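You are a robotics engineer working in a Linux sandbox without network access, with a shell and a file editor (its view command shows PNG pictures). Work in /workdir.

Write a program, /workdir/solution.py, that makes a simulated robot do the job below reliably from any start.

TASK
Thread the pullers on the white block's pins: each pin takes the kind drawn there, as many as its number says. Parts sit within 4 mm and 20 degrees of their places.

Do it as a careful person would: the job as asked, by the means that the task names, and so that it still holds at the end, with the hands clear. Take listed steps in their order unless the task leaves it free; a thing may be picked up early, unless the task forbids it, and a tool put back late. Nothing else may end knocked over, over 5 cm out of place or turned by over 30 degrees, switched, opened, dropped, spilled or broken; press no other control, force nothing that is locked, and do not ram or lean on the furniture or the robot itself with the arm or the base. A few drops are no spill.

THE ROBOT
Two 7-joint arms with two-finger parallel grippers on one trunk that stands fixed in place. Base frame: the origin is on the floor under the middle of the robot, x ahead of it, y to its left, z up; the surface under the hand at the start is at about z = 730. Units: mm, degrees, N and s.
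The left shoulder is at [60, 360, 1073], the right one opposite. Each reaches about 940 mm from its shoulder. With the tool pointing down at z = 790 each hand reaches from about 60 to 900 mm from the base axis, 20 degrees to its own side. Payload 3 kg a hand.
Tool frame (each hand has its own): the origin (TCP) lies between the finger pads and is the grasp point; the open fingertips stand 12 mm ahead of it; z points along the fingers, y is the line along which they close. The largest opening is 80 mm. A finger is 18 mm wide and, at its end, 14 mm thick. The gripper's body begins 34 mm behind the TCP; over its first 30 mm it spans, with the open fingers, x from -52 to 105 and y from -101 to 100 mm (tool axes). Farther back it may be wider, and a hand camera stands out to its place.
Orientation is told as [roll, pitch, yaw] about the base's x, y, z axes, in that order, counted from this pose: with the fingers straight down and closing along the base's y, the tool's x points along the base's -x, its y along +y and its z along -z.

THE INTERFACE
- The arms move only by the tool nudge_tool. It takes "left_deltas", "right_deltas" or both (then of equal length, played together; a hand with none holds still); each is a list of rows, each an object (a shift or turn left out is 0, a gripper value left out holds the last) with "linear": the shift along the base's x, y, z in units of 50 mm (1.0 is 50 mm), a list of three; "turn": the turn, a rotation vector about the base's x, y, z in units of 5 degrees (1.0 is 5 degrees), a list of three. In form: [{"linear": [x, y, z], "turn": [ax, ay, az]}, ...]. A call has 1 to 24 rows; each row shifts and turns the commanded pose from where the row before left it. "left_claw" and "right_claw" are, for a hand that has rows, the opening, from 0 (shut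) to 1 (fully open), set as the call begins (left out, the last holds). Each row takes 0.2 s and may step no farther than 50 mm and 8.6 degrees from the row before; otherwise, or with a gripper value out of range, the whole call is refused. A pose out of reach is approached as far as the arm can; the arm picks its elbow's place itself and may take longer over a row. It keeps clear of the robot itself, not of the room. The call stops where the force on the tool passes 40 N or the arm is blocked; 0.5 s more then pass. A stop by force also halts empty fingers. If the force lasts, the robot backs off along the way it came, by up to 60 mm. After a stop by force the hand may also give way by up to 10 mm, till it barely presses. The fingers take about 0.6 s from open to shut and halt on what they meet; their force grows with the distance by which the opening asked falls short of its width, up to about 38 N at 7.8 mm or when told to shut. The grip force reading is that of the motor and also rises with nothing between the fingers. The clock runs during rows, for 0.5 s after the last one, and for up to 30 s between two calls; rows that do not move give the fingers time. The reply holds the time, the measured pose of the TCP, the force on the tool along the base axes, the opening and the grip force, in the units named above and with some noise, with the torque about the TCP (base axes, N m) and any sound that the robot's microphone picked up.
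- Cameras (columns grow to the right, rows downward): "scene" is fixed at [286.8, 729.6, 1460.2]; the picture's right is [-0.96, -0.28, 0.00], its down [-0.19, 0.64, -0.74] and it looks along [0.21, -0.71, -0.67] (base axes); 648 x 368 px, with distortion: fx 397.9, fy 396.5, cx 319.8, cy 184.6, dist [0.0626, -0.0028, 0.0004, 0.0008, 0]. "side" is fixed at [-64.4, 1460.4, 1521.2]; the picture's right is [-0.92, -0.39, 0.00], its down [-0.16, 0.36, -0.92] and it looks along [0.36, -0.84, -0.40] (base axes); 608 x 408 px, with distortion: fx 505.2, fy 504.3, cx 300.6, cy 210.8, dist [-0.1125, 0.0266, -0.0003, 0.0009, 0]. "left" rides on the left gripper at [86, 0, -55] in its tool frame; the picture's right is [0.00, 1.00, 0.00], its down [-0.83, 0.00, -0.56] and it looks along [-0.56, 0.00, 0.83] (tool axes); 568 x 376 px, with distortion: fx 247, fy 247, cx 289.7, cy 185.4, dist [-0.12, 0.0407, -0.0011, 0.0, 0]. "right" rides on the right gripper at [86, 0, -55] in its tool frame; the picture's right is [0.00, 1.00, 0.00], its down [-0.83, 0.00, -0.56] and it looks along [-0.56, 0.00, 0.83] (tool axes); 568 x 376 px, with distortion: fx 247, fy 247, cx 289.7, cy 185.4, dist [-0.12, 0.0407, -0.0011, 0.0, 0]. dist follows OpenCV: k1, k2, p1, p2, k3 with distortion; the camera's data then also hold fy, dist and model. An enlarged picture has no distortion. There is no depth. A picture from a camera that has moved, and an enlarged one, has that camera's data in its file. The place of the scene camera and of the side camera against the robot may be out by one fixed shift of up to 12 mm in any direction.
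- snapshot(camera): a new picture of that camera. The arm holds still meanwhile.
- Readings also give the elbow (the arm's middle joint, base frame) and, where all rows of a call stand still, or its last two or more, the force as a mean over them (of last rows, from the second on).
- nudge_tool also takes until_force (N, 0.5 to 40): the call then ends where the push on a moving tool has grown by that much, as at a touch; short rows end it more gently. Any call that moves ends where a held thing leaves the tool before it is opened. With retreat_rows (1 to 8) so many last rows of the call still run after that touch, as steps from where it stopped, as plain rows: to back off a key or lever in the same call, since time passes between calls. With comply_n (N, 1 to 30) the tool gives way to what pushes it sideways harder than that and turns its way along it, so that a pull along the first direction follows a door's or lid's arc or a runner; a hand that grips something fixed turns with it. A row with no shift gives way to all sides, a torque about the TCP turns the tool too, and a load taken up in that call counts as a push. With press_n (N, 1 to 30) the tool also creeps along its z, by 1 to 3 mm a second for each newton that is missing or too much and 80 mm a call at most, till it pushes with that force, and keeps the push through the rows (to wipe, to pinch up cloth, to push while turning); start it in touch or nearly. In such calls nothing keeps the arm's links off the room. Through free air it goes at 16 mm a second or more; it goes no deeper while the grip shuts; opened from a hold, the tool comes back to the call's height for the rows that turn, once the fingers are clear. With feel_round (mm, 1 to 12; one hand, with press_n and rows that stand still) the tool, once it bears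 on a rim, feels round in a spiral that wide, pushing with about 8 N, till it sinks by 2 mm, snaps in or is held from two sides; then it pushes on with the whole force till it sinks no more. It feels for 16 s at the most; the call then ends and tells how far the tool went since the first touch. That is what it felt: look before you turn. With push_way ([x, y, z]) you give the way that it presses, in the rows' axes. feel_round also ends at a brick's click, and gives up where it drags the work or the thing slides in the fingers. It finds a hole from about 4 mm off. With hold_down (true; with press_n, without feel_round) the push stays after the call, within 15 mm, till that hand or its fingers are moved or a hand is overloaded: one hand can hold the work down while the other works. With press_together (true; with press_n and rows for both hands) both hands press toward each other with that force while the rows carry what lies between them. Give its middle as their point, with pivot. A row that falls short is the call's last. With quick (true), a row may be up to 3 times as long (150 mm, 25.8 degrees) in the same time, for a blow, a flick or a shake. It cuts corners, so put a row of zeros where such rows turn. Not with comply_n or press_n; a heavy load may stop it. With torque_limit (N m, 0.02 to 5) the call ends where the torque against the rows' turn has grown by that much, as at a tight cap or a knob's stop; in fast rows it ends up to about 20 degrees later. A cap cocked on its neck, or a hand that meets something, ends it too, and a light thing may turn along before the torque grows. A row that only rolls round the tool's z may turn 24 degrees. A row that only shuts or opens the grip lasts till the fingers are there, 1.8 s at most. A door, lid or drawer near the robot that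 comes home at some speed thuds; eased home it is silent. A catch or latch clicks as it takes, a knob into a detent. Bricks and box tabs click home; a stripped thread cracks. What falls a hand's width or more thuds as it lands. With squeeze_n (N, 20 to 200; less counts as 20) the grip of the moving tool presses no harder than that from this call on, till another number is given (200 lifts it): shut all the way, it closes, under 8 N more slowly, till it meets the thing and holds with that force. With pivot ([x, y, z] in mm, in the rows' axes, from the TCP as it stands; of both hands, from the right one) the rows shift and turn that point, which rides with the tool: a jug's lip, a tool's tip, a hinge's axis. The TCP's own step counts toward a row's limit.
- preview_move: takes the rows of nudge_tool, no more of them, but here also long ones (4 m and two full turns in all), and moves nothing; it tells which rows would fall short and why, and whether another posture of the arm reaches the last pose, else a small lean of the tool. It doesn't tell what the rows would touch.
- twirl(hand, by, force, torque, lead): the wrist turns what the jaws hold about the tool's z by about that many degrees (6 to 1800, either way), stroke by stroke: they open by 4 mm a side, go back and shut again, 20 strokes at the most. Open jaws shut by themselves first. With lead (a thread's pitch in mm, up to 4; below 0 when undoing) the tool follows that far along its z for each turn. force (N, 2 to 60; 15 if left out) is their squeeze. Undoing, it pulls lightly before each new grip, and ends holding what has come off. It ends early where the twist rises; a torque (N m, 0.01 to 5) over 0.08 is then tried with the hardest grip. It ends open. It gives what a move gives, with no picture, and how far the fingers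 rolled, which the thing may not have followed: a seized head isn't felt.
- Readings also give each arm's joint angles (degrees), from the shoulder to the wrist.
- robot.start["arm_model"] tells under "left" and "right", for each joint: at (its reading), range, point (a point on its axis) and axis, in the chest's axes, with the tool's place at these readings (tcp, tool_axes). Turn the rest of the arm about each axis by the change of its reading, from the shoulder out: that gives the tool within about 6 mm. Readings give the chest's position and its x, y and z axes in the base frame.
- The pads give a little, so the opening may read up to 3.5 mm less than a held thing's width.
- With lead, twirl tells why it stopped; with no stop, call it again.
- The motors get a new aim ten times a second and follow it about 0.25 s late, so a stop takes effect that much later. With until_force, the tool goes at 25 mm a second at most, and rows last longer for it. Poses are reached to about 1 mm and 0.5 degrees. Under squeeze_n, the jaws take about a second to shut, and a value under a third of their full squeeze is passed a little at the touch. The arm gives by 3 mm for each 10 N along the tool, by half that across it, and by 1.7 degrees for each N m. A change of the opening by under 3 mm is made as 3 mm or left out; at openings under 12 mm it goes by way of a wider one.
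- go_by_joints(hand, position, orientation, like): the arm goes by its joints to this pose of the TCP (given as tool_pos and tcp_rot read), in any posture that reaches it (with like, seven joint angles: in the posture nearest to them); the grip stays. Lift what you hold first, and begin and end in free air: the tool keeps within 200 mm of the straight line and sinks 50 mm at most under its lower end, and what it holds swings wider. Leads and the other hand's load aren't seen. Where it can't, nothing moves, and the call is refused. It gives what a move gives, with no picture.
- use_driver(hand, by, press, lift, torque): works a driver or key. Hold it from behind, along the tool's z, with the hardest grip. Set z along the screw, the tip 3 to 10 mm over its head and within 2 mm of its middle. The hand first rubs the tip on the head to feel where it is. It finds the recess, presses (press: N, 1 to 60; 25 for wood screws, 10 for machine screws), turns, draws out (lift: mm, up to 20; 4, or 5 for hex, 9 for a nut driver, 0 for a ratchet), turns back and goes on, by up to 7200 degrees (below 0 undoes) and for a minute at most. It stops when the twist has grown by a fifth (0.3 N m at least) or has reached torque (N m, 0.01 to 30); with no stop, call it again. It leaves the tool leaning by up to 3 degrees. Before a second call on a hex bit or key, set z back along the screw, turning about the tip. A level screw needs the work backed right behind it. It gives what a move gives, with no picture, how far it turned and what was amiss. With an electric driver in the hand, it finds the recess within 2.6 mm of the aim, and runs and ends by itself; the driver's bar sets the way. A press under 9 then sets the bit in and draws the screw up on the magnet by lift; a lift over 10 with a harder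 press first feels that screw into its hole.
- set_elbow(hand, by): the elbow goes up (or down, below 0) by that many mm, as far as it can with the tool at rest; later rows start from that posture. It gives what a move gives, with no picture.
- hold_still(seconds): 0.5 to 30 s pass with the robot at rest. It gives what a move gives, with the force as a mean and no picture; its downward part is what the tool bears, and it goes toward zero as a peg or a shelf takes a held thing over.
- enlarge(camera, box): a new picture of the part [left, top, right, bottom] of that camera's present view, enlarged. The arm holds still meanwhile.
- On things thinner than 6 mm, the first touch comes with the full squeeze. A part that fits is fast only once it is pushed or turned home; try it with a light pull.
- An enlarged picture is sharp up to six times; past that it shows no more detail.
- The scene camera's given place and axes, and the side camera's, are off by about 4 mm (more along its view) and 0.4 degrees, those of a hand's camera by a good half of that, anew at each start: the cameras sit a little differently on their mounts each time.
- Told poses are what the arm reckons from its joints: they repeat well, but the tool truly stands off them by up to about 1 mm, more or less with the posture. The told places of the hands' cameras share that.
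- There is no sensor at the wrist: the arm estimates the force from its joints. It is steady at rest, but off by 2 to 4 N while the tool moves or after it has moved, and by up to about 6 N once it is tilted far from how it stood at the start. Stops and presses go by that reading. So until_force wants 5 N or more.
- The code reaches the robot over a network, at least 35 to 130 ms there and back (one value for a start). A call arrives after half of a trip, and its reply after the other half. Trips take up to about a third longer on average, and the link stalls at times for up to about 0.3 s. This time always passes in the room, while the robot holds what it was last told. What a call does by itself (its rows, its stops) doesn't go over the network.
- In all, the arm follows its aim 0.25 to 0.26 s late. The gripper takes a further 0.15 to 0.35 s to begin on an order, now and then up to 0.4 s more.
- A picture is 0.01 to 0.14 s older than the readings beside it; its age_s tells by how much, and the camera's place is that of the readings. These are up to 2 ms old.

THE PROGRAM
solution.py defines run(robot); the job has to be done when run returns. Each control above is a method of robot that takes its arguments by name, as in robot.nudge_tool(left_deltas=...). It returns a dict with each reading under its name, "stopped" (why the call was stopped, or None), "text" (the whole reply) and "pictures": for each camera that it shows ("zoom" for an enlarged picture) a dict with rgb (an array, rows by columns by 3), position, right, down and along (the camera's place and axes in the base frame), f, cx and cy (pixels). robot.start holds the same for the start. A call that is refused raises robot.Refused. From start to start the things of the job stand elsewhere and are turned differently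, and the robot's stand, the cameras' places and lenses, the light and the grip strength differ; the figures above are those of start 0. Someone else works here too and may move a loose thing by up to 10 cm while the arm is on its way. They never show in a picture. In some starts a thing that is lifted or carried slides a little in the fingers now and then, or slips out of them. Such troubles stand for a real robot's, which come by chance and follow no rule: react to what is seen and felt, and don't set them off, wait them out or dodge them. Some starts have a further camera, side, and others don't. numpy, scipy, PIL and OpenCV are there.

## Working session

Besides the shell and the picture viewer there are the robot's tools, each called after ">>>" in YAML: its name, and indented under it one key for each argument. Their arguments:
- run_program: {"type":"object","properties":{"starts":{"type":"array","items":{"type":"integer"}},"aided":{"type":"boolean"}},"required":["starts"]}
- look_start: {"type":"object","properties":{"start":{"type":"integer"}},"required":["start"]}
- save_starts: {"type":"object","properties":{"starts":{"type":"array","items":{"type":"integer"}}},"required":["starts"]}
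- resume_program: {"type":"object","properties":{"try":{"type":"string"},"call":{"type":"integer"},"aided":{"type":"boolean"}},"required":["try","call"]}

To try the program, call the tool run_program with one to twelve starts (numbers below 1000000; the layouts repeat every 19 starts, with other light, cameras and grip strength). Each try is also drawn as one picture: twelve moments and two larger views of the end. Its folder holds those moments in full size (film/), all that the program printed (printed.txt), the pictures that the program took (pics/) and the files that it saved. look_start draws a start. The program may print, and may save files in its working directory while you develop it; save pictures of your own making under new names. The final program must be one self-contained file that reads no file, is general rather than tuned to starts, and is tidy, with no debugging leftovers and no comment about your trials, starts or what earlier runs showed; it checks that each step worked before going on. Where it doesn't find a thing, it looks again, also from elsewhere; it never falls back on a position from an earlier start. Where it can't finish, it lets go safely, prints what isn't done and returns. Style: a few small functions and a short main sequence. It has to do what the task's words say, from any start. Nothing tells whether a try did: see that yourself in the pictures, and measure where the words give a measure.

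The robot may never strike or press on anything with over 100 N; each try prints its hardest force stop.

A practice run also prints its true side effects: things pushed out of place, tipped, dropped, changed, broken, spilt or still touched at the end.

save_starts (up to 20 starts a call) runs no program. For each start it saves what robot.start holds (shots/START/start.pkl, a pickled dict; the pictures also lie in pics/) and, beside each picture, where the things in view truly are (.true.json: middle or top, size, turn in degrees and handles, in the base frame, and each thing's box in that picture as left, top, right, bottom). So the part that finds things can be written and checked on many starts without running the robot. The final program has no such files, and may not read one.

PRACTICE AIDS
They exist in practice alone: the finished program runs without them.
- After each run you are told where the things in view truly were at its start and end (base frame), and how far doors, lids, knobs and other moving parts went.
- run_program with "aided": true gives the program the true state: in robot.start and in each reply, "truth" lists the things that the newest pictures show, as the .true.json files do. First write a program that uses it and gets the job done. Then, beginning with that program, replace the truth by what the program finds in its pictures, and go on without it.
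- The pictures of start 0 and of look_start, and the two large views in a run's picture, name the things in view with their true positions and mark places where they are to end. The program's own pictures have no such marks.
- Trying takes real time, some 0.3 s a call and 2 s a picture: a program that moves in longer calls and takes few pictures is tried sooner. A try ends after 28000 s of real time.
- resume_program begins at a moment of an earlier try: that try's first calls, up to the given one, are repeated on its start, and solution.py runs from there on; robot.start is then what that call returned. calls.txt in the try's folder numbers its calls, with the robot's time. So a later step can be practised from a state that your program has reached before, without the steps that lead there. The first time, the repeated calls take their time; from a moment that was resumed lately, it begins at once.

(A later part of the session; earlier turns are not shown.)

```bash
cd /workdir && wc -l src/main.py && sed -n 1,420p src/main.py
```

```text
1316 src/main.py
"""Thread the bag pullers on the pins of the white block.

Things are found by matching their known edges to the hand cameras' pictures. A height map
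of the table tells how the hand can take each puller. Poses are (x, y, z, yaw, pitch, roll)
in mm and degrees. A puller's origin is under its eye, with x toward its tail; a hand's is
its TCP, with z up the fingers and x away from its camera.
"""
from dataclasses import dataclass

import cv2
import numpy as np
from scipy import ndimage
from scipy.optimize import least_squares
from scipy.spatial.transform import Rotation

TABLE_TOP, BOARD_TOP, TRAY_FLOOR, TRAY_RIM, BLOCK_TOP, PIN_TOP = 730.0, 739.0, 743.0, 761.0, 784.0, 810.0
BLOCK_HALF, BOARD_HALF, TRAY_HALF = (94, 144.5), (167.2, 424.5), (162.5, 117.5)
TRAY_WALL, TRAY_PLACES = 4, (-300, 300)
CARD_HALF, CARD_HEIGHT, CARD_SLOPE = 215, 270, 1.73
PIN_PITCH, FREE_SIDEWAYS, FREE_IN_FRONT = (58, 92), 520, 20
THICKNESS, FINGERTIP, EYE_TO_GRIP, WRIST = 5.0, 12.0, -3.0, 207.0
FLANKS = {
    "ribbed": [(5.4, 4.4), (9, 7.5), (33, 7.5), (35, 5.5)],
    "teardrop": [(5.3, 4.5), (18, 10), (24, 11), (28.8, 9), (32, 5), (33, 0)],
    "long": [(5.4, 4.4), (16, 6.7), (27, 6.8), (38, 4.9), (46, 2.4), (48, 1)],
}
SLOT = [(19, -1.8), (35, -1.8), (36.3, 0), (35, 1.8), (19, 1.8), (17.7, 0), (19, -1.8)]
GLYPHS = {
    1: "02880 07980 00880 00880 00880 00880 00880",
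    2: "28982 79397 66197 00683 05930 49622 79997",
    3: "38983 79397 00496 00794 55098 78397 38982",
    4: "00792 04992 18692 58092 99999 22393 00192",
    5: "79996 79220 79882 56398 33098 79397 38982",
}
RNG = np.random.default_rng(0)


class Blocked(Exception):
    """A move that should have been free was stopped."""


# Geometry

def grid(*axes):
    return np.stack(np.meshgrid(*axes, indexing="ij"), -1).reshape(-1, len(axes)).astype(float)


def span(half, step):
    return np.arange(-(half // step), half // step + 1) * step


def wrapped(angle):
    return (angle + 180) % 360 - 180


def turns(poses):
    return Rotation.from_euler("ZYX", np.asarray(poses)[..., 3:], degrees=True).as_matrix()


def placed(points, pose):
    return np.asarray(points) @ turns(pose).T + pose[:3]


def compose(first, second):
    turn = Rotation.from_matrix(turns(first) @ turns(second))
    return np.r_[placed(second[:3], first), turn.as_euler("ZYX", degrees=True)]


def inverse(pose):
    turn = turns(pose).T
    return np.r_[-turn @ pose[:3], Rotation.from_matrix(turn).as_euler("ZYX", degrees=True)]


def shifted(pose, x=0, y=0, z=0):
    return pose + [x, y, z, 0, 0, 0]


def at_height(pose, z):
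    return shifted(pose, z=z - pose[2])


def path_through(poses):
    return np.concatenate([np.linspace(one, other, 40) for one, other in zip(poses, poses[1:])])


def lean(poses):
    return np.hypot(poses[..., 4], poses[..., 5])


def arc(radius, start=0, end=360):
    angles = np.radians(np.linspace(start, end, 25))
    return radius * np.c_[np.cos(angles), np.sin(angles)]


def rectangle(half, y=0, inset=0):
    return np.array([(1, 1), (1, -1), (-1, -1), (-1, 1), (1, 1)]) * (np.array(half) - inset) + (0, y)


def level(line, z):
    return np.c_[line, np.full(len(line), z)]


def wire(line, step, foot=False):
    """Rows of point, tangent and a flag for foot edges, which show only on the camera's side."""
    line = np.asarray(line, float)
    run_length = np.r_[0, np.cumsum(np.linalg.norm(np.diff(line, axis=0), axis=1))]
    count = round(run_length[-1] / step)
    marks = (np.arange(count) + 0.5) * run_length[-1] / count
    behind, points, ahead = (np.transpose([np.interp(marks + d, run_length, c) for c in line.T]) for d in (-.1, 0, .1))
    tangents = (ahead - behind) / np.linalg.norm(ahead - behind, axis=1, keepdims=True)
    return np.c_[points, tangents, np.full(count, foot)].astype(np.float32)


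def widened(edges, by):
    moved = edges.copy()
    moved[:, :2] += by * np.c_[-edges[:, 4], edges[:, 3]]
    return moved


def puller_wire(kind):
    outline, top = OUTLINES[kind], THICKNESS - 0.45
    parts = [widened(wire(level(outline, top), 1.5), -0.15), wire(level(arc(3.65), top), 0.8),
             wire(level(outline, 0.6), 3, True), wire(level(arc(3.5), 0.6), 2, True)]
    return np.concatenate(parts + [wire(level(SLOT, top), 2.5)] * (kind == "long"))


def pinches(kind):
    """Ways to pinch a puller: the pads' middle (x, y), their heading, the width, the contact's offset."""
    points, rows = wire(level(OUTLINES[kind], 0), 0.5)[:, :3], []
    for heading in range(0, 180, 6):
        frame = turns([0, 0, 0, heading, 0, 0])
        along, across, _ = (points @ frame).T
        for middle in np.arange(np.ceil(along.min()), along.max()):
            pad, beyond = abs(along - middle) < 7, abs(along - middle) < 10
            high, low = across[pad].max(), across[pad].min()
            one, other = along[pad & (across > high - 0.15)], along[pad & (across < low + 0.15)]
            skew = max(one.min() - other.max(), other.min() - one.max()) / (high - low)
            if np.ptp(across[beyond]) < high - low + 0.3 and skew < 0.15:
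                place = frame @ (middle, (high + low) / 2, 0)
                rows.append((*place[:2], heading, high - low, (one.mean() + other.mean()) / 2 - middle))
    return np.array(rows)


def hand_underside():
    """Points under the shut hand, and for each the way it moves along y as the fingers open."""
    fingers = [(-9, 9, -3, 14.5, -FINGERTIP)] + [(-12, 12, 12, 13 + h * 2 / 3, h) for h in (5, 10, 15, 20)]
    body = [(-32, 32, 0, 102, 32), (32, 52, 0, 17, 39), (-110, -32, 0, 17, 44), (-60, 60, 55, 60, 105),
            (-60, -55, 0, 60, 105), (55, 60, 0, 60, 105)]
    rows = []
    for patches, opens in ((fingers, 1), (body, 0)):
        for x0, x1, y0, y1, z in patches:
            rows.append(grid(*(np.linspace(a, b, int((b - a) / 6) + 2) for a, b in ((x0, x1), (y0, y1))), [z], [opens]))
    return np.concatenate(rows + [row * (1, -1, 1, -1) for row in rows])


OUTLINES = {kind: np.r_[arc(7, -40, -320), flank, np.multiply(flank[::-1], (1, -1))] for kind, flank in FLANKS.items()}
PULLERS = {kind: puller_wire(kind) for kind in FLANKS}
DRAWINGS = {kind: np.concatenate([widened(wire(level(line, 0), 1.5), by) for by in (-0.45, 0.45)])
            for kind, line in OUTLINES.items()}
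PINCHES = {kind: pinches(kind) for kind in FLANKS}
UNDERSIDE = hand_underside()
BLOCK = wire(level(rectangle(BLOCK_HALF), BLOCK_TOP), 8)
BOARD = np.concatenate(
    [wire(level(rectangle(BOARD_HALF), BOARD_TOP), 20)]
    + [wire(level(rectangle(TRAY_HALF, y, inset), TRAY_RIM), 25) for y in TRAY_PLACES for inset in (0, TRAY_WALL)])
CARD = wire([(150 / CARD_SLOPE, CARD_HALF, TABLE_TOP + 150), (0, CARD_HALF, TABLE_TOP),
             (0, -CARD_HALF, TABLE_TOP), (150 / CARD_SLOPE, -CARD_HALF, TABLE_TOP + 150)], 8)


# Vision

def camera_frame(picture, error):
    axes = np.array([picture["right"], picture["down"], picture["along"]])
    return picture["position"] + error[:3] @ axes, Rotation.from_rotvec(error[3:], degrees=True).as_matrix() @ axes


def pixels(picture, error, points):
    place, axes = camera_frame(picture, error)
    seen = (points - place) @ axes.T
    x, y = np.clip(seen[..., :2] / np.maximum(seen[..., 2:], 1), -3, 3).T
    k1, k2, p1, p2, k3 = picture.get("dist", np.zeros(5))
    r = x * x + y * y
    bend = 1 + r * (k1 + r * (k2 + r * k3)) + 2 * p1 * y + 2 * p2 * x
    return np.stack([picture["f"] * (x * bend + p2 * r) + picture["cx"],
                     picture.get("fy", picture["f"]) * (y * bend + p1 * r) + picture["cy"]]).T


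def disc(radius):
    return cv2.getStructuringElement(cv2.MORPH_ELLIPSE, (int(2 * radius) | 1,) * 2)


def depth_in(mask):
    return cv2.distanceTransform(np.uint8(mask), cv2.DIST_L2, 5)


class View:
    """A picture redrawn on the level plane through `centre`, with the direction of its edges."""

    def __init__(self, picture, error, centre, half, scale=None):
        self.args = (picture, np.array(error), np.array(centre), half, scale)  #D
        half = np.broadcast_to(half, 2)
        self.picture, self.place = picture, camera_frame(picture, error)[0]
        self.scale = float(scale or 1.1 * picture["f"] / np.linalg.norm(centre - self.place))
        self.corner = centre - np.r_[half, 0]
        cells = np.dstack(np.meshgrid(*(np.arange(int(2 * h * self.scale)) for h in half)))
        source = pixels(picture, error, self.world(cells)).astype(np.float32)
        self.rgb = cv2.remap(picture["rgb"], source, None, cv2.INTER_CUBIC, borderMode=cv2.BORDER_REPLICATE)
        self.valid = ((source > 1) & (source < np.array(picture["rgb"].shape[1::-1]) - 2)).all(2)
        smooth = cv2.GaussianBlur(np.log(self.rgb.astype(np.float32) + 20), (0, 0), 0.7)
        gx, gy = (cv2.Scharr(smooth, -1, *way) / 32 * self.valid[..., None] for way in ((1, 0), (0, 1)))
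        xx, yy, xy = (gx * gx).mean(2), (gy * gy).mean(2), (gx * gy).mean(2)
        self.strength = np.sqrt(xx + yy)
        self.grain = float(np.median(self.strength[self.valid])) if self.valid.any() else 0.0
        norm = cv2.dilate(xx + yy, np.ones((3, 3))) + (3 * self.grain) ** 2 + 0.012 ** 2
        self.fields = {0: np.dstack([xx - yy, 2 * xy]) / norm[..., None]}

    def world(self, cells, z=None):
        """Where cells of the view lie, on its own plane or at height z."""
        points = self.corner + np.insert(np.asarray(cells) / self.scale, 2, 0, axis=-1)
        if z is None:
            return points
        return self.place + (points - self.place) * (z - self.place[2]) / (self.corner[2] - self.place[2])

    def cells(self, points):
        ray = points - self.place
        on_plane = self.place[:2] + ray[..., :2] * (self.corner[2] - self.place[2]) / ray[..., 2:]
        return (on_plane - self.corner[:2]) * self.scale

    def field(self, blur):
        if blur not in self.fields:
            field = cv2.GaussianBlur(self.fields[0], (0, 0), blur) * float(np.hypot(1, blur))
            self.fields[blur] = field / np.maximum(1, np.linalg.norm(field, axis=2, keepdims=True))
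        return self.fields[blur]

    def match(self, edges, poses, slack):
        """How well (up to 1) the edges lie on the picture's at each pose, give or take `slack` mm."""
        poses = np.reshape(poses, (-1, 6))
        turn = turns(poses).astype(np.float32)
        rays = turn @ edges[:, :3].T + (poses[:, :3] - self.place).astype(np.float32)[..., None]
        tangents = turn @ edges[:, 3:6].T
        x, y = rays[:, 0] / rays[:, 2], rays[:, 1] / rays[:, 2]
        dx, dy = tangents[:, 0] - x * tangents[:, 2], tangents[:, 1] - y * tangents[:, 2]
        x0, y0, depth = ((self.place - self.corner) * self.scale).tolist()
        blur = 0 if slack * self.scale < 0.7 else 2 ** round(np.log2(slack * self.scale))
        field = cv2.remap(self.field(blur), x0 - depth * x, y0 - depth * y, cv2.INTER_LINEAR)
        agree = (field[..., 0] * (dy * dy - dx * dx) - field[..., 1] * 2 * dx * dy) / (dx * dx + dy * dy + 1e-9)
        outward = turn[..., :2] @ np.c_[-edges[:, 4], edges[:, 3]].T
        shown = (edges[:, 6] == 0) | ((outward * rays).sum(1) < 0)
        return (agree * shown).sum(1) / shown.sum(1)


def match(views, edges, poses, slack=0.3):
    return np.mean([view.match(edges, poses, slack) for view in views], 0)


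def refine(views, edges, pose, spread, rounds=14, count=160):
    """The best pose near `pose`, and its score, by a random search that narrows from `spread`."""
    pose, free = np.array(pose, float), np.array(spread) > 0
    covariance = np.diag(np.square(spread, dtype=float)[free])
    size = abs(edges[:, :2]).max() / 100
    levers = np.array([1, 1, 0.3, size, size / 4, size / 10])[free]
    weights = np.log((count // 6 + 0.5) / np.arange(1, count // 6 + 1))
    weights /= weights.sum()
    for _ in range(rounds):
        steps = RNG.standard_normal((count, free.sum())) @ np.linalg.cholesky(covariance).T
        poses = np.tile(pose, (count, 1))
        poses[:, free] += steps
        slack = 0.3 * np.sqrt(np.diag(covariance) @ levers ** 2)
        best = steps[np.argsort(np.maximum(0, lean(poses) - 50) - match(views, edges, poses, slack))[:len(weights)]]
        pose[free] += weights @ best
        covariance = 0.25 * covariance + 0.75 * (best.T * weights) @ best
    return pose, match(views, edges, pose)[0]


def search(views, edges, about, reach, step):
    """The best level pose within `reach` (x, y, yaw) of `about`, and its score."""
    offsets = grid(*map(span, reach, step))
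    poses = np.tile(np.array(about, float), (len(offsets), 1))
    poses[:, [0, 1, 3]] += offsets
    scores = np.concatenate([match(views, edges, part, step[0] / 2) for part in np.array_split(poses, len(poses) // 4000 + 1)])
    fits = []
    for _ in range(6):
        best = scores.argmax()
        fits.append(refine(views, edges, poses[best], np.array([*step[:2], 0, step[2], 0, 0]) / 2, 9, 90))
        scores[(abs(offsets - offsets[best]) <= 1.5 * np.array(step)).all(1)] = -1
    return max(fits, key=lambda fit: fit[1])


def blue_marks(view):
    """The digits printed in blue on a lighter ground, each as the points of its ink."""
    image = cv2.GaussianBlur(view.rgb, (0, 0), 0.5).astype(np.float32) + 5
    ink = image / cv2.morphologyEx(image, cv2.MORPH_CLOSE, np.ones((int(16 * view.scale) | 1,) * 2))
    blueness = np.log(ink[..., 2] / ink[..., :2].mean(2))
    labels, _ = ndimage.label((ink[..., 0] < 0.6) & (blueness > 0.05))
    inside, marks = ndimage.binary_erosion(view.valid, iterations=2), []
    for label, box in enumerate(ndimage.find_objects(labels), 1):
        mask = labels[box] == label
        if (60 < mask.sum() / view.scale ** 2 < 400 and 18 < max(mask.shape) / view.scale < 33
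                and blueness[box][mask].mean() > 0.16 and inside[box].all()):
            marks.append(view.world(np.argwhere(mask)[:, ::-1] + (box[1].start, box[0].start)))
    return marks


def read_digit(ink, pose):
    along, up, _ = (ink @ turns(pose)).T
    along, up = (values - (values.min() + values.max()) / 2 for values in (along, up))
    cells = np.histogram2d(-up, along, (7, 5), [(-12.6, 12.6), (-7, 7)])[0].ravel()
    return max(GLYPHS, key=lambda digit: np.corrcoef(cells, [int(c) for c in GLYPHS[digit] if c != " "])[0, 1])


def eye_cells(view):
    """Cells of the view where a puller's eye may be."""
    offsets = grid(*[span(int(9 * view.scale), 1)] * 2) / view.scale
    radii, side = np.hypot(*offsets.T) + 1e-6, round(np.sqrt(len(offsets)))
    rings = [np.exp(-2 * (radii - radius) ** 2) for radius in (3.6, 6.9)]
    ring = sum(r / r.sum() for r in rings) / 2 / radii ** 2
    y, x = offsets.T
    field = view.field(2 ** round(np.log2(max(1, view.scale / 2))))
    score = sum(cv2.filter2D(field[..., i], -1, (ring * k).reshape(side, side)) for i, k in enumerate((x * x - y * y, 2 * x * y)))
    return np.argwhere((score == ndimage.maximum_filter(score, int(6 * view.scale))) & (score > 0.22))[:, ::-1]


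def quality(view, kind, pose):
    """The poorest match among a puller's eye and its two flanks."""
    top = PULLERS[kind][PULLERS[kind][:, 6] == 0]
    eye = np.hypot(top[:, 0], top[:, 1]) < 7.2
    return min(view.match(top[part], pose, 0.4)[0] for part in (eye, ~eye & (top[:, 1] > 0), ~eye & (top[:, 1] < 0)))


def identify(view, eyes):
    """The puller that fits best with its eye at one of these places."""
    poses = np.array([(*eye, *turn) for eye in eyes for turn in grid(range(0, 360, 6), (0, -20, 20), (0, -33, 33))])
    fits = []
    for kind, edges in PULLERS.items():
        start = poses[view.match(edges, poses, 0.8).argmax()]
        pose, score = refine([view], edges, start, (0.7, 0.7, 0, 3, 8, 12), 9, 90)
        fits.append((score, Puller(kind, pose, quality(view, kind, pose))))
    return max(fits, key=lambda fit: fit[0])[1]


# The table and what is on it

@dataclass(eq=False)
class Puller:
    kind: str
    pose: np.ndarray
    quality: float = 0.0
    tries: int = 0
    misses: int = 0

    def outline(self, z=THICKNESS):
        return placed(level(OUTLINES[self.kind], z), self.pose)

    def middle(self):
        return placed(((FLANKS[self.kind][-1][0] - 7) / 2, 0, THICKNESS / 2), self.pose)


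@dataclass(eq=False)
class Pin:
    kind: str
    wanted: int
    pose: np.ndarray
    digit: np.ndarray
    count: int = 0
    in_doubt: bool = False

    def seat(self, below):
        return shifted(self.pose, z=below * THICKNESS)


class Table:
    """What has been found so far, and maps of it with one cell to the mm."""
    CORNER, SHAPE = np.array([100, -900]), (1800, 1200)

    def __init__(self):
        self.block = self.board = self.card = None
        self.pins, self.pullers = [], []
        self.clutter = np.zeros(self.SHAPE, np.uint8)
        self.heights = np.full(self.SHAPE, TABLE_TOP, np.float32)

    @property
    def middle(self):
        return 0.0 if self.block is None else self.block[1]

    def lookup(self, chart, points):
        x, y = np.moveaxis(np.rint(points[..., :2] - self.CORNER).astype(int), -1, 0)
        return chart[y.clip(0, self.SHAPE[0] - 1), x.clip(0, self.SHAPE[1] - 1)]

    def paint(self, chart, points, value):
        corners = np.rint((points[:, :2] - self.CORNER) * 16).astype(np.int32)
        cv2.fillPoly(chart, [corners], float(value), shift=4)

    def redraw(self):
        """Draw the heights of all that stays in its place."""
        slabs = []
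        if self.board is not None:
            slabs.append((self.board, rectangle(BOARD_HALF), BOARD_TOP))
            for y in TRAY_PLACES:
                slabs += [(self.board, rectangle(TRAY_HALF, y, 0.5), TRAY_RIM),
                          (self.board, rectangle(TRAY_HALF, y, TRAY_WALL + 0.5), TRAY_FLOOR)]
        slabs.append((self.block, rectangle(BLOCK_HALF), BLOCK_TOP))
        for pin in self.pins:
            slabs += [(pin.pose, OUTLINES[pin.kind], pin.seat(pin.count)[2]), (pin.pose, arc(3), PIN_TOP)]
        for depth in range(0, 200, 2):
            slabs.append((self.card, rectangle((150 - depth / 2, CARD_HALF + 8)) + (144 + depth / 2, 0),
                          TABLE_TOP + min(CARD_HEIGHT, 4 + depth * CARD_SLOPE)))
        self.heights[:] = TABLE_TOP
        for pose, line, z in slabs:
            self.paint(self.heights, placed(level(line, 0), pose), z)

    def follow(self, block):
        """Move the board and all that is on it along with the block."""
        motion = compose(block, inverse(self.block))
        self.block, self.board = block, compose(motion, self.board)
        for pin in self.pins:
            pin.pose, pin.digit = compose(motion, pin.pose), placed(pin.digit, motion)
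        for puller in self.pullers:
            if puller.pose[2] > TABLE_TOP + THICKNESS:
                puller.pose = compose(motion, puller.pose)
        shift = placed(np.r_[self.CORNER, 0], motion)[:2] - self.CORNER
```

```bash
cd /workdir && sed -n 420,900p src/main.py
```

```text
        shift = placed(np.r_[self.CORNER, 0], motion)[:2] - self.CORNER
        self.clutter = cv2.warpAffine(self.clutter, np.c_[turns(motion)[:2, :2], shift], self.SHAPE[::-1])
        self.redraw()

    def obstacles(self, but=None):
        """The heights with the loose things on top."""
        chart = self.heights + np.float32(10) * self.clutter
        for puller in self.pullers:
            if puller is not but:
                layer = np.zeros_like(chart)
                self.paint(layer, puller.outline(), puller.outline()[:, 2].max())
                np.maximum(chart, layer, out=chart)
        return chart

    def lowest(self, chart, poses, openings):
        """The TCP's height at which the hand comes down on the chart, for each pose."""
        points = np.tile(UNDERSIDE[:, :3], (len(poses), 1, 1))
        points[..., 1] += np.multiply.outer(openings, UNDERSIDE[:, 3]) / 2
        points = points @ turns(poses).transpose(0, 2, 1)
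        return (self.lookup(chart, points + poses[:, None, :3]) - points[..., 2]).max(1)

    def in_sight(self, cameras, target):
        line = target + np.linspace(0.03, 1, 100)[:, None] * (cameras[..., None, :] - target)
        return (self.lookup(self.heights, line) < line[..., 2] + 3).all(-1)

    def open_pins(self, kind):
        return [pin for pin in self.pins if pin.kind == kind and pin.count < pin.wanted and not pin.in_doubt]

    def on_block(self, point, margin=0):
        return (abs(placed(point[:3], inverse(self.block))[:2]) < np.add(BLOCK_HALF, margin)).all()

    def doubt(self, point):
        """Distrust the count of the pin nearest to a mishap over the block."""
        if self.on_block(point):
            min(self.pins, key=lambda pin: np.linalg.norm((placed((12, 0, 0), pin.pose) - point[:3])[:2])).in_doubt = True

    def note_pullers(self, view):
        """Enter the loose pullers that a view shows, and return them."""
        seen = []
        for cell in eye_cells(view):
            floor = next(z for z in (BLOCK_TOP, TRAY_FLOOR, BOARD_TOP, TABLE_TOP)
                         if z <= self.lookup(self.heights, view.world(cell, z + THICKNESS)))
            floors = floor + THICKNESS * np.arange(4 if floor == BLOCK_TOP else 1)
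            puller = identify(view, [view.world(cell, z + THICKNESS) - (0, 0, THICKNESS) for z in floors])
            if not any(np.linalg.norm((view.world(cell, pin.seat(n)[2]) - pin.pose[:3])[:2]) < 5
                       and abs(wrapped(puller.pose[3] - pin.pose[3])) < 13
                       for pin in self.pins if pin.count <= pin.wanted for n in range(pin.count + 1)):
                seen.append(puller)
        noted = []
        for new in sorted(seen, key=lambda puller: -puller.quality):
            near = [old for old in self.pullers if np.linalg.norm((old.middle() - new.middle())[:2]) < 11]
            if new.quality < 0.33 or any(old in noted for old in near):
                continue
            if not near:
                self.pullers.append(new)
            elif new.quality > near[0].quality - 0.2:
                near[0].kind, near[0].pose, near[0].quality = new.kind, new.pose, new.quality
            noted.append((near or [new])[0])
        return noted

    def find_again(self, puller, view):
        """Enter what a view shows; tell whether this puller is among it, in its place or another."""
        before = list(self.pullers)
        noted = self.note_pullers(view)
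        twins = [new for new in noted if new.kind == puller.kind and new not in before]
        if twins and puller not in noted:
            puller.pose, puller.quality = twins[0].pose, twins[0].quality
            self.pullers.remove(twins[0])
        self.note_clutter(view)
        return puller in noted or bool(twins)

    def note_clutter(self, view):
        """Map whatever else lies about: patches of sharp edges that no known thing explains."""
        known = np.zeros(view.valid.shape, np.uint8)
        solids = [np.r_[puller.outline(0), puller.outline()] for puller in self.pullers]
        solids.append(placed(np.r_[level(rectangle(BLOCK_HALF), BOARD_TOP), level(rectangle(BLOCK_HALF), PIN_TOP)], self.block))
        for y in TRAY_PLACES:
            rims = [level(rectangle(TRAY_HALF, y, inset), z) for inset in (0, TRAY_WALL) for z in (BOARD_TOP, TRAY_RIM)]
            solids += [placed(np.concatenate([rim[i:i + 2] for rim in rims]), self.board) for i in range(4)]
        for solid in solids:
            cv2.fillConvexPoly(known, cv2.convexHull(np.rint(view.cells(solid)).astype(np.int32)), 1)
        known = cv2.dilate(known, disc(3 * view.scale))
        sharp = np.uint8(view.strength > max(0.1 / view.scale, 4 * view.grain)) & ~known
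        mask = np.uint8(ndimage.binary_fill_holes(cv2.morphologyEx(sharp, cv2.MORPH_CLOSE, disc(1.5 * view.scale)))) & ~known
        mask = cv2.dilate(cv2.erode(mask, disc(4.5 * view.scale)), disc(3.5 * view.scale))
        cells = np.argwhere(ndimage.binary_erosion(view.valid, iterations=int(12 * view.scale)))
        x, y = np.rint(view.world(cells[:, ::-1])[:, :2] - self.CORNER).astype(int).T
        self.clutter[y.clip(0, self.SHAPE[0] - 1), x.clip(0, self.SHAPE[1] - 1)] = mask[tuple(cells.T)]


# The arms

class Hand:
    """One arm with its gripper and its camera."""

    def __init__(self, robot, name, table):
        self.robot, self.name, self.table, self.reply = robot, name, table, robot.start
        self.side = 1 if name == "left" else -1
        model = robot.start["arm_model"][name]
        self.shoulder = robot.start["chest position"] + np.dot(model["point"][0], robot.start["chest axes"])
        self.posture = list(self.read("joint angles"))
        self.lens = robot.start["pictures"][name]
        self.error = np.zeros(6)
        place, axes = camera_frame(self.lens, self.error)
        self.camera, self.camera_axes = placed(place, inverse(self.pose)), axes @ turns(self.pose)
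        self.other, self.parked = None, False

    def read(self, key):
        return self.reply[f"{self.name}_{key}"]

    @property
    def pose(self):
        return self.unwound(np.r_[self.read("tool_pos"), self.read("tcp_rot")[::-1]])

    def twist(self, poses):
        """The last joint's angle from the middle of its range."""
        way = poses[..., :2] - self.shoulder[:2]
        return wrapped(self.side * (poses[..., 3] - np.degrees(np.arctan2(way[..., 1], way[..., 0]))) + 45)

    def unwound(self, pose):
        way = pose[:2] - self.shoulder[:2]
        yaw = np.degrees(np.arctan2(way[1], way[0])) + self.side * (self.twist(pose) - 45)
        return np.r_[pose[:3], yaw, pose[4:]]

    def strain(self, poses):
        """By how far poses pass the arm's easy reach or the free room round the block; below 0 if they don't."""
        up = turns(poses)[..., 2]
        wrist = poses[..., :3] + WRIST * up
        rise = ((wrist - self.shoulder) * up).sum(-1)
        stretch = np.hypot(rise, np.linalg.norm(wrist - self.shoulder - rise[..., None] * up, axis=-1) - 88)
        aside = np.maximum(abs(poses[..., 1] - self.table.middle), abs(wrist[..., 1] - self.table.middle))
        return np.max([255 - stretch, stretch - 702, abs(self.twist(poses)) - 150, aside - FREE_SIDEWAYS], 0)

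    def reaches(self, poses):
        return self.strain(poses) < 0

    def raise_elbow(self):
        """Bring the elbow back over the arm once it has swung out to a side."""
        wrist, elbow = placed((0, 0, WRIST), self.pose) - self.shoulder, self.read("elbow") - self.shoulder
        if abs(np.cross(wrist, elbow)[2]) > 30 * np.hypot(*wrist[:2]):
            before = self.read("elbow")  #D
            self.reply = self.robot.set_elbow(hand=self.name, by=100)
            dbg("    elbow", self.name, np.array(before), np.array(self.read("elbow")), self.pose)  #D

    def nudge(self, rows, opening=None, in_air=False, **options):
        """Play rows, in free air a few at a time with an eye on the elbow; tell whether they all ran."""
        if opening is not None:
            options[f"{self.name}_claw"] = min(1.0, float(opening) / 80)
        for part in np.array_split(rows, (len(rows) - 1) // (12 if in_air else 24) + 1):
            self.reply = self.robot.nudge_tool(**{f"{self.name}_deltas": list(part)}, **options)
            if self.reply["stopped"]:
                return False
            if in_air:
                self.raise_elbow()
        return True

    def move(self, *goals, step=45, **options):
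        """Go straight from goal to goal; tell whether nothing stopped the hand."""
        rows, here = [], self.pose
        for goal in map(self.unwound, goals):
            count = int(max(np.linalg.norm((goal - here)[:3]) / step, np.linalg.norm((goal - here)[3:]) / 7.5)) + 1
            path = Rotation.from_matrix(turns(np.linspace(here, goal, count + 1)))
            rows += [{"linear": ((goal - here)[:3] / count / 50).tolist(), "turn": (turn / 5).tolist()}
                     for turn in (path[1:] * path[:-1].inv()).as_rotvec(degrees=True)] + [{}]
            here = goal
        return self.nudge(rows[:-1], **options)

    def is_at(self, goal, within):
        gap = wrapped(self.pose - goal)
        return np.linalg.norm(gap[:2]) < within and abs(gap[2:]).max() < within + 1

    def settle(self, goal):
        for _ in range(3):
            if not self.is_at(goal, 0.5):
                self.move(goal)
        if not self.is_at(goal, 2):
            raise Blocked(f"the {self.name} hand does not get to its place")

    def touch(self, z):
        """Go down gently to height z; tell whether something was met before."""
        goal = at_height(self.pose, z)
        if self.pose[2] > z + 14 and not self.move(shifted(goal, z=10), step=5, until_force=8):
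            return True
        return not self.move(goal, step=1.2, until_force=6)

    def grip(self, opening):
        self.nudge([{}] * 6, opening)

    def holds(self):
        return self.read("finger_gap") > 3 and self.read("finger_force") > 8

    def route(self, goal, opening):
        """Poses that lead to a goal over the top of everything, with the tool upright for any long turn."""
        start, chart = self.pose, cv2.dilate(self.table.heights, np.ones((41, 41)))
        upright = np.linspace(start, goal, 9)[[1, 7]] * (1, 1, 1, 1, 0, 0)
        inward = (self.shoulder - upright.mean(0)[:3])[:2]
        detours = [list(shifted(upright, *pull * inward / np.linalg.norm(inward))) for pull in (0, 40, -60, 90, 160)]
        detours.insert(len(detours) * int(abs(goal[3] - start[3]) > 40 and lean(start) + lean(goal) > 5), [])
        routes = []
        for detour in detours:
            way = path_through([start, *detour, goal])
            clear = 22 + max(self.table.lowest(chart, way, np.full(len(way), wide)).max()
                             for wide in (self.read("finger_gap"), opening or 0))
            route = [at_height(pose, max(pose[2], clear)) for pose in (start, *detour, goal)]
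            routes.append(route + [goal] * int(goal[2] < clear))
        return min(routes, key=lambda route: max(5, self.strain(path_through(route)).max().round()))

    def travel(self, goal, opening=None):
        """Go to a pose through free air."""
        first, *route = self.route(self.unwound(goal), opening)
        if self.strain(np.array(route)).max() > 14:
            raise Blocked(f"a place is out of the {self.name} hand's reach")
        self.parked = False
        if not self.is_at(first, 0.5) and not self.move(first):
            raise Blocked(self.reply["stopped"])
        if not self.move(*route, opening=opening, in_air=True) or not self.is_at(goal, 6):
            raise Blocked(self.reply["stopped"] or f"the {self.name} hand does not get to its place")

    def park(self):
        """Go to rest at the robot's side, and untwist the upper arm there."""
        if not self.parked:
            aside = 0 if self.table.block is None else np.clip(self.side * self.table.middle + 90, 0, 170)
            rest = np.r_[self.shoulder + (400, aside * self.side, -20), 0, 0, 0]
            self.travel(rest)
            if abs(self.read("joint angles")[2]) > 30:
                self.reply = self.robot.go_by_joints(hand=self.name, position=rest[:3].tolist(),
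                                                     orientation=[0, 0, 0], like=self.posture)
            self.parked = True

    def take_over(self):
        self.other.park()
        if abs(self.read("joint angles")[2]) > 50:
            self.park()

    def snapshot(self):
        return self.robot.snapshot(camera=self.name)["pictures"][self.name]

    def view(self, centre, half, past_fingers=False):
        """An enlarged view of the square round a point, from where the hand is."""
        pose = self.pose
        right, down, along = self.camera_axes @ turns(pose).T
        lens = dict(self.lens, position=placed(self.camera, pose), right=right, down=down, along=along)
        frame = np.array(lens["rgb"].shape[1::-1], float)
        limit = frame if past_fingers else frame * (1, 0.66)
        corners = pixels(lens, self.error, centre + level(arc(1) * half, 0)).clip(0, limit)
        size = frame * np.clip((np.ptp(corners, axis=0) / frame).max(), 1 / 6, limit[1] / frame[1])
        corner = np.clip((corners.min(0) + corners.max(0) - size) / 2, 0, limit - size)
        box = np.r_[corner, corner + size].round().astype(int).tolist()
        return View(self.robot.enlarge(camera=self.name, box=box)["pictures"]["zoom"], self.error, centre, half)

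    def aim(self, target, half, distance, yaws=range(0, 360, 20), least_slant=0.0):
        """Bring the camera as nearly over a point as the arm allows; tell whether it could."""
        slants = np.r_[[(0, 0)], np.concatenate([arc(slant)[:-1:2] for slant in (0.2, 0.4, 0.7, 1.1)])]
        options = grid(range(len(slants)), yaws, (-10, 0, 10, 20, 30))
        ways = level(slants[options[:, 0].astype(int)], 1)
        cameras = target + distance * ways / np.linalg.norm(ways, axis=1, keepdims=True)
        poses = np.c_[cameras, options[:, 1:], np.zeros(len(options))]
        turn = turns(poses)
        poses[:, :3] -= turn @ self.camera
        ahead, aside, up = np.einsum("nij,ni->jn", turn, target - cameras)
        angle, slant = np.degrees(np.arctan2(ahead, -up)), np.hypot(*ways[:, :2].T)
        cut_off = np.maximum(0, abs(angle - 23) + np.degrees(np.arctan(half / distance)) - 26)
        cost = (100 * slant + 3 * cut_off + 30 * abs(aside) / distance
                + 0.1 * abs(self.twist(poses) - self.twist(self.pose)))
        usable = np.flatnonzero(self.reaches(poses) & (slant >= least_slant) & (abs(angle - 23) < 22))
        usable = usable[np.argsort(cost[usable])[:200]]
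        if len(usable):
            chart = cv2.dilate(self.table.heights, np.ones((21, 21)))
            usable = usable[self.table.lowest(chart, poses[usable], np.full(len(usable), 80)) + 15 < poses[usable, 2]]
        if not len(usable):
            return False
        best = usable[np.argmin(cost[usable] + 100 * ~self.table.in_sight(cameras[usable], target))]
        try:
            self.travel(poses[best], None if self.holds() else 80)
        except Blocked as trouble:
            print(f"A look was given up: {trouble}")
            dbg("   BLOCKED AIM", trouble, self.pose, poses[best])  #D
            return False
        return True


# Finding the job

def nearer(hands, point):
    return min(hands, key=lambda hand: np.linalg.norm(hand.shoulder - point))


def find_block(table, hands):
    """Find the block and the card behind it from high up; tell whether they were seen."""
    taken = []
    for x, y in ((520, 130), (520, -130), (620, 250), (620, -250), (440, 60), (440, -60)):
        hand = nearer(hands, (x, y, TABLE_TOP))
        hand.take_over()
        hand.travel(np.array([x, y, 1080, 0, 8, 0.0]), 80)
        taken.append((hand.snapshot(), hand))
        views = [View(picture, by.error, np.array([650, 0, BLOCK_TOP]), (400, 560), 0.9) for picture, by in taken]
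        marks = [mark.mean(0) for view in views for mark in blue_marks(view)]
        if len(taken) % 2 == 0 and len(marks) > 5:
            table.block, score = search(views, BLOCK, (*np.median(marks, 0)[:2], 0, 0, 0, 0), (100, 130, 45), (5, 5, 2.5))
            table.card, card_score = search(views, CARD, compose(table.block, np.array([225, 0, 0, 0, 0, 0])),
                                            (55, 250, 24), (5, 12, 2))
            keep("block", views, None, table.block, score=score, card=table.card, card_score=card_score)  #D
            if score > 0.3:
                table.redraw()
                return True
    return False


def calibrate(hand, table):
    """Work out how the camera truly sits from the block's grid of digits; tell whether all views agree."""
    hand.take_over()
    centre, sightings = placed((0, 0, BLOCK_TOP), table.block), []
    for yaw, distance, slant in ((70, 170, 0.3), (0, 300, 0), (-60, 170, 0.3), (-110, 280, 0), (-170, 170, 0.3)):
        if hand.aim(centre + (-20, 50 * hand.side, 0) + np.r_[RNG.uniform(-10, 10, 2), 0], 40, distance, hand.side * yaw + span(20, 10), slant):
            view = View(hand.snapshot(), hand.error, centre, 190, 2)
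            sightings.append((view.picture, np.reshape([mark.mean(0) for mark in blue_marks(view)], (-1, 3))))
    sightings = [(picture, spots) for picture, spots in sightings if len(spots) > 2]
    if len(sightings) < 3:
        return False
    steps = [placed(spots, inverse(table.block))[:, :2] / PIN_PITCH for _, spots in sightings]
    phase = np.angle(np.exp(2j * np.pi * np.concatenate(steps)).sum(0)) / (2 * np.pi)

    def misfit(guess):
        gaps = [guess[:6] / (12, 12, 12, 1.2, 1.2, 1.2)]
        for (picture, spots), step, arm_error in zip(sightings, steps, guess[9:].reshape(-1, 6)):
            nodes = level((np.rint(step - phase) + phase) * PIN_PITCH, BLOCK_TOP)
            nodes = placed(nodes, np.r_[guess[6:8], 0, guess[8], 0, 0])
            gap = pixels(picture, guess[:6] + arm_error, nodes) - pixels(picture, hand.error, spots)
            gap *= np.linalg.norm(nodes - picture["position"], axis=1, keepdims=True) / picture["f"]
            gaps += [gap.ravel(), arm_error / (2, 2, 2, 0.3, 0.3, 0.3)]
        return np.concatenate(gaps)

    guess = np.r_[hand.error, table.block[[0, 1, 3]], np.zeros(6 * len(sightings))]
    for loss in ("soft_l1", "cauchy"):
        guess = least_squares(misfit, guess, loss=loss, f_scale=0.4).x
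    agree = np.percentile(abs(misfit(guess)), 85) < 0.8 and abs(guess[9:]).max() < 4
    dbg("calibrated", hand.name, len(sightings), guess[:3], guess[3:6] * 10, np.percentile(abs(misfit(guess)), 85), abs(guess[9:]).max(), guess[6:9])  #D
    hand.error = guess[:6] if agree else hand.error
    return agree


def read_pins(hand, table):
    """Read each pin's kind, place and number off the block; tell whether all were plain to see."""
    centre = placed((0, 0, BLOCK_TOP), table.block)
    hand.take_over()
    for distance, yaws in ((300, (0, 180)), (340, range(0, 360, 20)), (260, range(0, 360, 20))):
        if not hand.aim(centre, 110, distance, yaws):
            continue
        view = hand.view(centre, np.array([125, 185]))
        table.block = refine([view], BLOCK, table.block, (3, 3, 0, 1, 0, 0))[0]
        pins = []
        for ink in blue_marks(view):
            digit = ink.mean(0)
            poses = np.array([compose(np.r_[digit, yaw, 0, 0], np.array([away, 0, 0, 0, 0, 0]))
                              for yaw in range(0, 360, 5) for away in range(17, 27, 2)])
            fits = [(kind, *refine([view], edges, poses[view.match(edges, poses, 1).argmax()], (1.5, 1.5, 0, 3, 0, 0)))
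                    for kind, edges in DRAWINGS.items()]
            kind, pose, score = max(fits, key=lambda fit: fit[2])
            if score > 0.3:
                pins.append(Pin(kind, read_digit(ink, pose), pose, digit))
                dbg("pin", kind, pins[-1].wanted, pose[:4], pose[:2] - table.block[:2], *[fit[2] for fit in fits])  #D
        keep("pins", [view], None, table.block)  #D
        table.pins = max(table.pins, pins, key=len)
        places = np.array([placed(pin.pose[:3], inverse(table.block))[:2] for pin in table.pins]).reshape(-1, 2)
        lines = [1 + (np.diff(np.sort(values)) > 20).sum() for values in places.T]
        if len(places) > 4 and len(places) == np.prod(lines) and abs(places.mean(0)).max() < 25:
            table.redraw()
            return True
    return False


def follow_block(hand):
    """Look whether the block still stands where it stood, and if not, follow it."""
    table = hand.table
    centre = placed((0, 0, BLOCK_TOP), table.block)
    hand.take_over()
    if hand.aim(centre, 110, 340, (0, 180)):
        view = View(hand.snapshot(), hand.error, centre, (230, 290), 0.9)
        block = search([view], BLOCK, table.block, (110, 110, 25), (5, 5, 2.5))[0]
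        view = hand.view(placed((0, 0, BLOCK_TOP), block), np.array([125, 185]))
        block, score = refine([view], BLOCK, block, (2, 2, 0, 1, 0, 0))
        keep("follow", [view], None, block, score=score, by=(block - table.block)[[0, 1, 3]])  #D
        if score > 0.3 and abs(placed(BLOCK[:, :3], block) - placed(BLOCK[:, :3], table.block)).max() > 3.5:
            dbg("   MOVED")  #D
            table.follow(block)


def survey(table, hands, offset=(0, 0)):
    """Look the table over from above, patch by patch."""
    views, coarse, half = [], [], np.array([130, 195])
    rows = np.arange(table.block[0] - 170 + offset[0], 940, 170)
    for column, y in enumerate(table.block[1] + offset[1] + np.array([-400, -135, 135, 400])):
        hand = nearer(hands, (0, y - table.block[1] - offset[1], 0))
        hand.take_over()
        for x in rows[::1 - 2 * (column % 2)]:
            target = np.array([x, y, TRAY_FLOOR + 2])
            if table.lookup(table.heights, target - (70, 0, 0)) < PIN_TOP + 1 and hand.aim(target, 120, 365, (0, 180)):
                views.append(hand.view(target, half))
                coarse.append(View(views[-1].picture, hand.error, target, half, 0.7))
    if table.board is None:
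        table.board, score = search(coarse, BOARD, table.block, (60, 60, 3), (4, 4, 1))
        table.board = refine(views, BOARD, table.board, (1, 1, 0, 0.1, 0, 0))[0]
        card, card_score = search(coarse, CARD, table.card, (15, 24, 4), (3, 6, 1))  #D
        dbg("board", table.board, table.board - table.block, score, "card", card - table.card, card_score)  #D
        table.redraw()
    for view in views:
        table.note_pullers(view)
    for view in views:
        table.note_clutter(view)
    keep("survey", views, found=len(table.pullers))  #D
    for puller in table.pullers:  #D
        dbg("   found", puller.kind, puller.middle(), puller.pose[3:], puller.quality)  #D


# Planning

@dataclass
class Grasp:
    hand: Hand
    pose: np.ndarray
    width: float
    opening: float
    pin: Pin
    cost: float


def pin_for(hand, kind, yaw_in_hand):
    """The open pin farthest on this hand's side that it reaches with a puller so turned in it."""
    pins = sorted(hand.table.open_pins(kind), key=lambda pin: -hand.side * pin.pose[1])
    for pin in pins:
        pose = compose(pin.pose, np.array([EYE_TO_GRIP, 0, FINGERTIP, -yaw_in_hand, 0, 0]))
        if hand.reaches(np.array([pose, shifted(pose, z=60)])).all():
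            return pin
    return None


def plan_grasp(hand, puller, chart):
    """The best way for a hand to take a puller; one with a pin holds it so that it can be threaded."""
    table, ways = hand.table, PINCHES[puller.kind]
    pins = [pin_for(hand, puller.kind, yaw) for yaw in (0, 180)]
    way, flip, pitch, tight = grid(range(len(ways)), (0, 1), span(24, 8), (0, 1)).astype(int).T
    x, y, heading, width, offset = ways[way].T
    across = np.c_[-np.sin(np.radians(heading)), np.cos(np.radians(heading)), 0 * x] @ turns(puller.pose).T
    middle = placed(level(np.c_[x, y], THICKNESS / 2), puller.pose)
    yaw = np.degrees(np.arctan2(-across[:, 0], across[:, 1])) + 180 * flip
    poses = np.c_[middle, yaw, pitch, 0 * x]
    corner = np.sign(pitch) * np.maximum(0, abs(pitch) - 8) * 0.35
    poses[:, :3] -= np.einsum("nij,nj->ni", turns(poses), np.c_[corner, 0 * x, 0 * x + THICKNESS / 2 - FINGERTIP])
    poses[:, 2] -= abs(across[:, 2]) * width / 2
    direct = ((heading == 0) & (abs(x - EYE_TO_GRIP) < 0.5) & (pitch == 0) & (lean(puller.pose) == 0)
              & np.array([pin is not None for pin in pins])[flip])
    cost = (30 * ~direct + 6 * tight + 0.4 * abs(pitch) + abs(offset) * (1 + abs(pitch) / 8) + 4 * (heading % 90 > 0) + 0.12 * width
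            + 0.2 * np.linalg.norm(middle - puller.middle(), axis=1) + 30 * abs(across[:, 2]) + 2 * flip * direct
            + 0.01 * abs(hand.twist(poses) - hand.twist(hand.pose)) + RNG.uniform(0, 12 * puller.misses, len(x)))
    cost += hand.strain(poses).clip(min=0)
    usable = np.flatnonzero((hand.strain(poses) < 9) & (abs(across[:, 2]) < 0.4) & (abs(offset) < 6.2 - abs(pitch) / 8))
    usable = usable[np.argsort(cost[usable])]
    charts = [cv2.dilate(chart, disc(margin)) for margin in (4, 2)]
    openings = width + np.where(tight, 5, 8)
    spare = 2 + (9 - abs(corner)) * abs(np.sin(np.radians(pitch)))
    for part in np.array_split(usable, len(usable) // 150 + 1):
        floors = [table.lowest(wide, poses[part], openings[part]) for wide in charts] if len(part) else [[], []]
        for i, z in zip(part, np.where(tight[part], floors[1], floors[0])):
            if z < poses[i, 2] + spare[i]:
                pose = at_height(poses[i], max(z, poses[i, 2] - 2 * (lean(puller.pose) > 0)))
                return Grasp(hand, pose, width[i], openings[i], pins[flip[i]] if direct[i] else None, cost[i])
    return None


def drag_ways(hand, puller, chart):
    """Straight ways that lead a puller to where it is easier to take, best first, each as its shifts."""
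    table, outline, lengths = hand.table, puller.outline(0), np.arange(0, 240, 6)
    high = chart > outline[:, 2].min() + 3
    shifts = level(arc(1)[:-1], 0)[:, None] * lengths[:, None]
    middles = puller.middle() + shifts
    gaps = table.lookup(depth_in(~high) - depth_in(high), outline + shifts[:, :, None]).min(2)
    depths = placed(middles, inverse(table.board))[..., 0]
    safe = depths > min(depths[0, 0], -BOARD_HALF[0] - FREE_IN_FRONT) - 1
    free = np.logical_and.accumulate(safe & (gaps > min(gaps[0, 0], 3) - 1.5), axis=1)
    wide, takable = cv2.dilate(chart, disc(5)), np.zeros(free.shape, bool)
    for x, flip, pitch in grid((EYE_TO_GRIP, 22), (0, 180), span(16, 8)):
```

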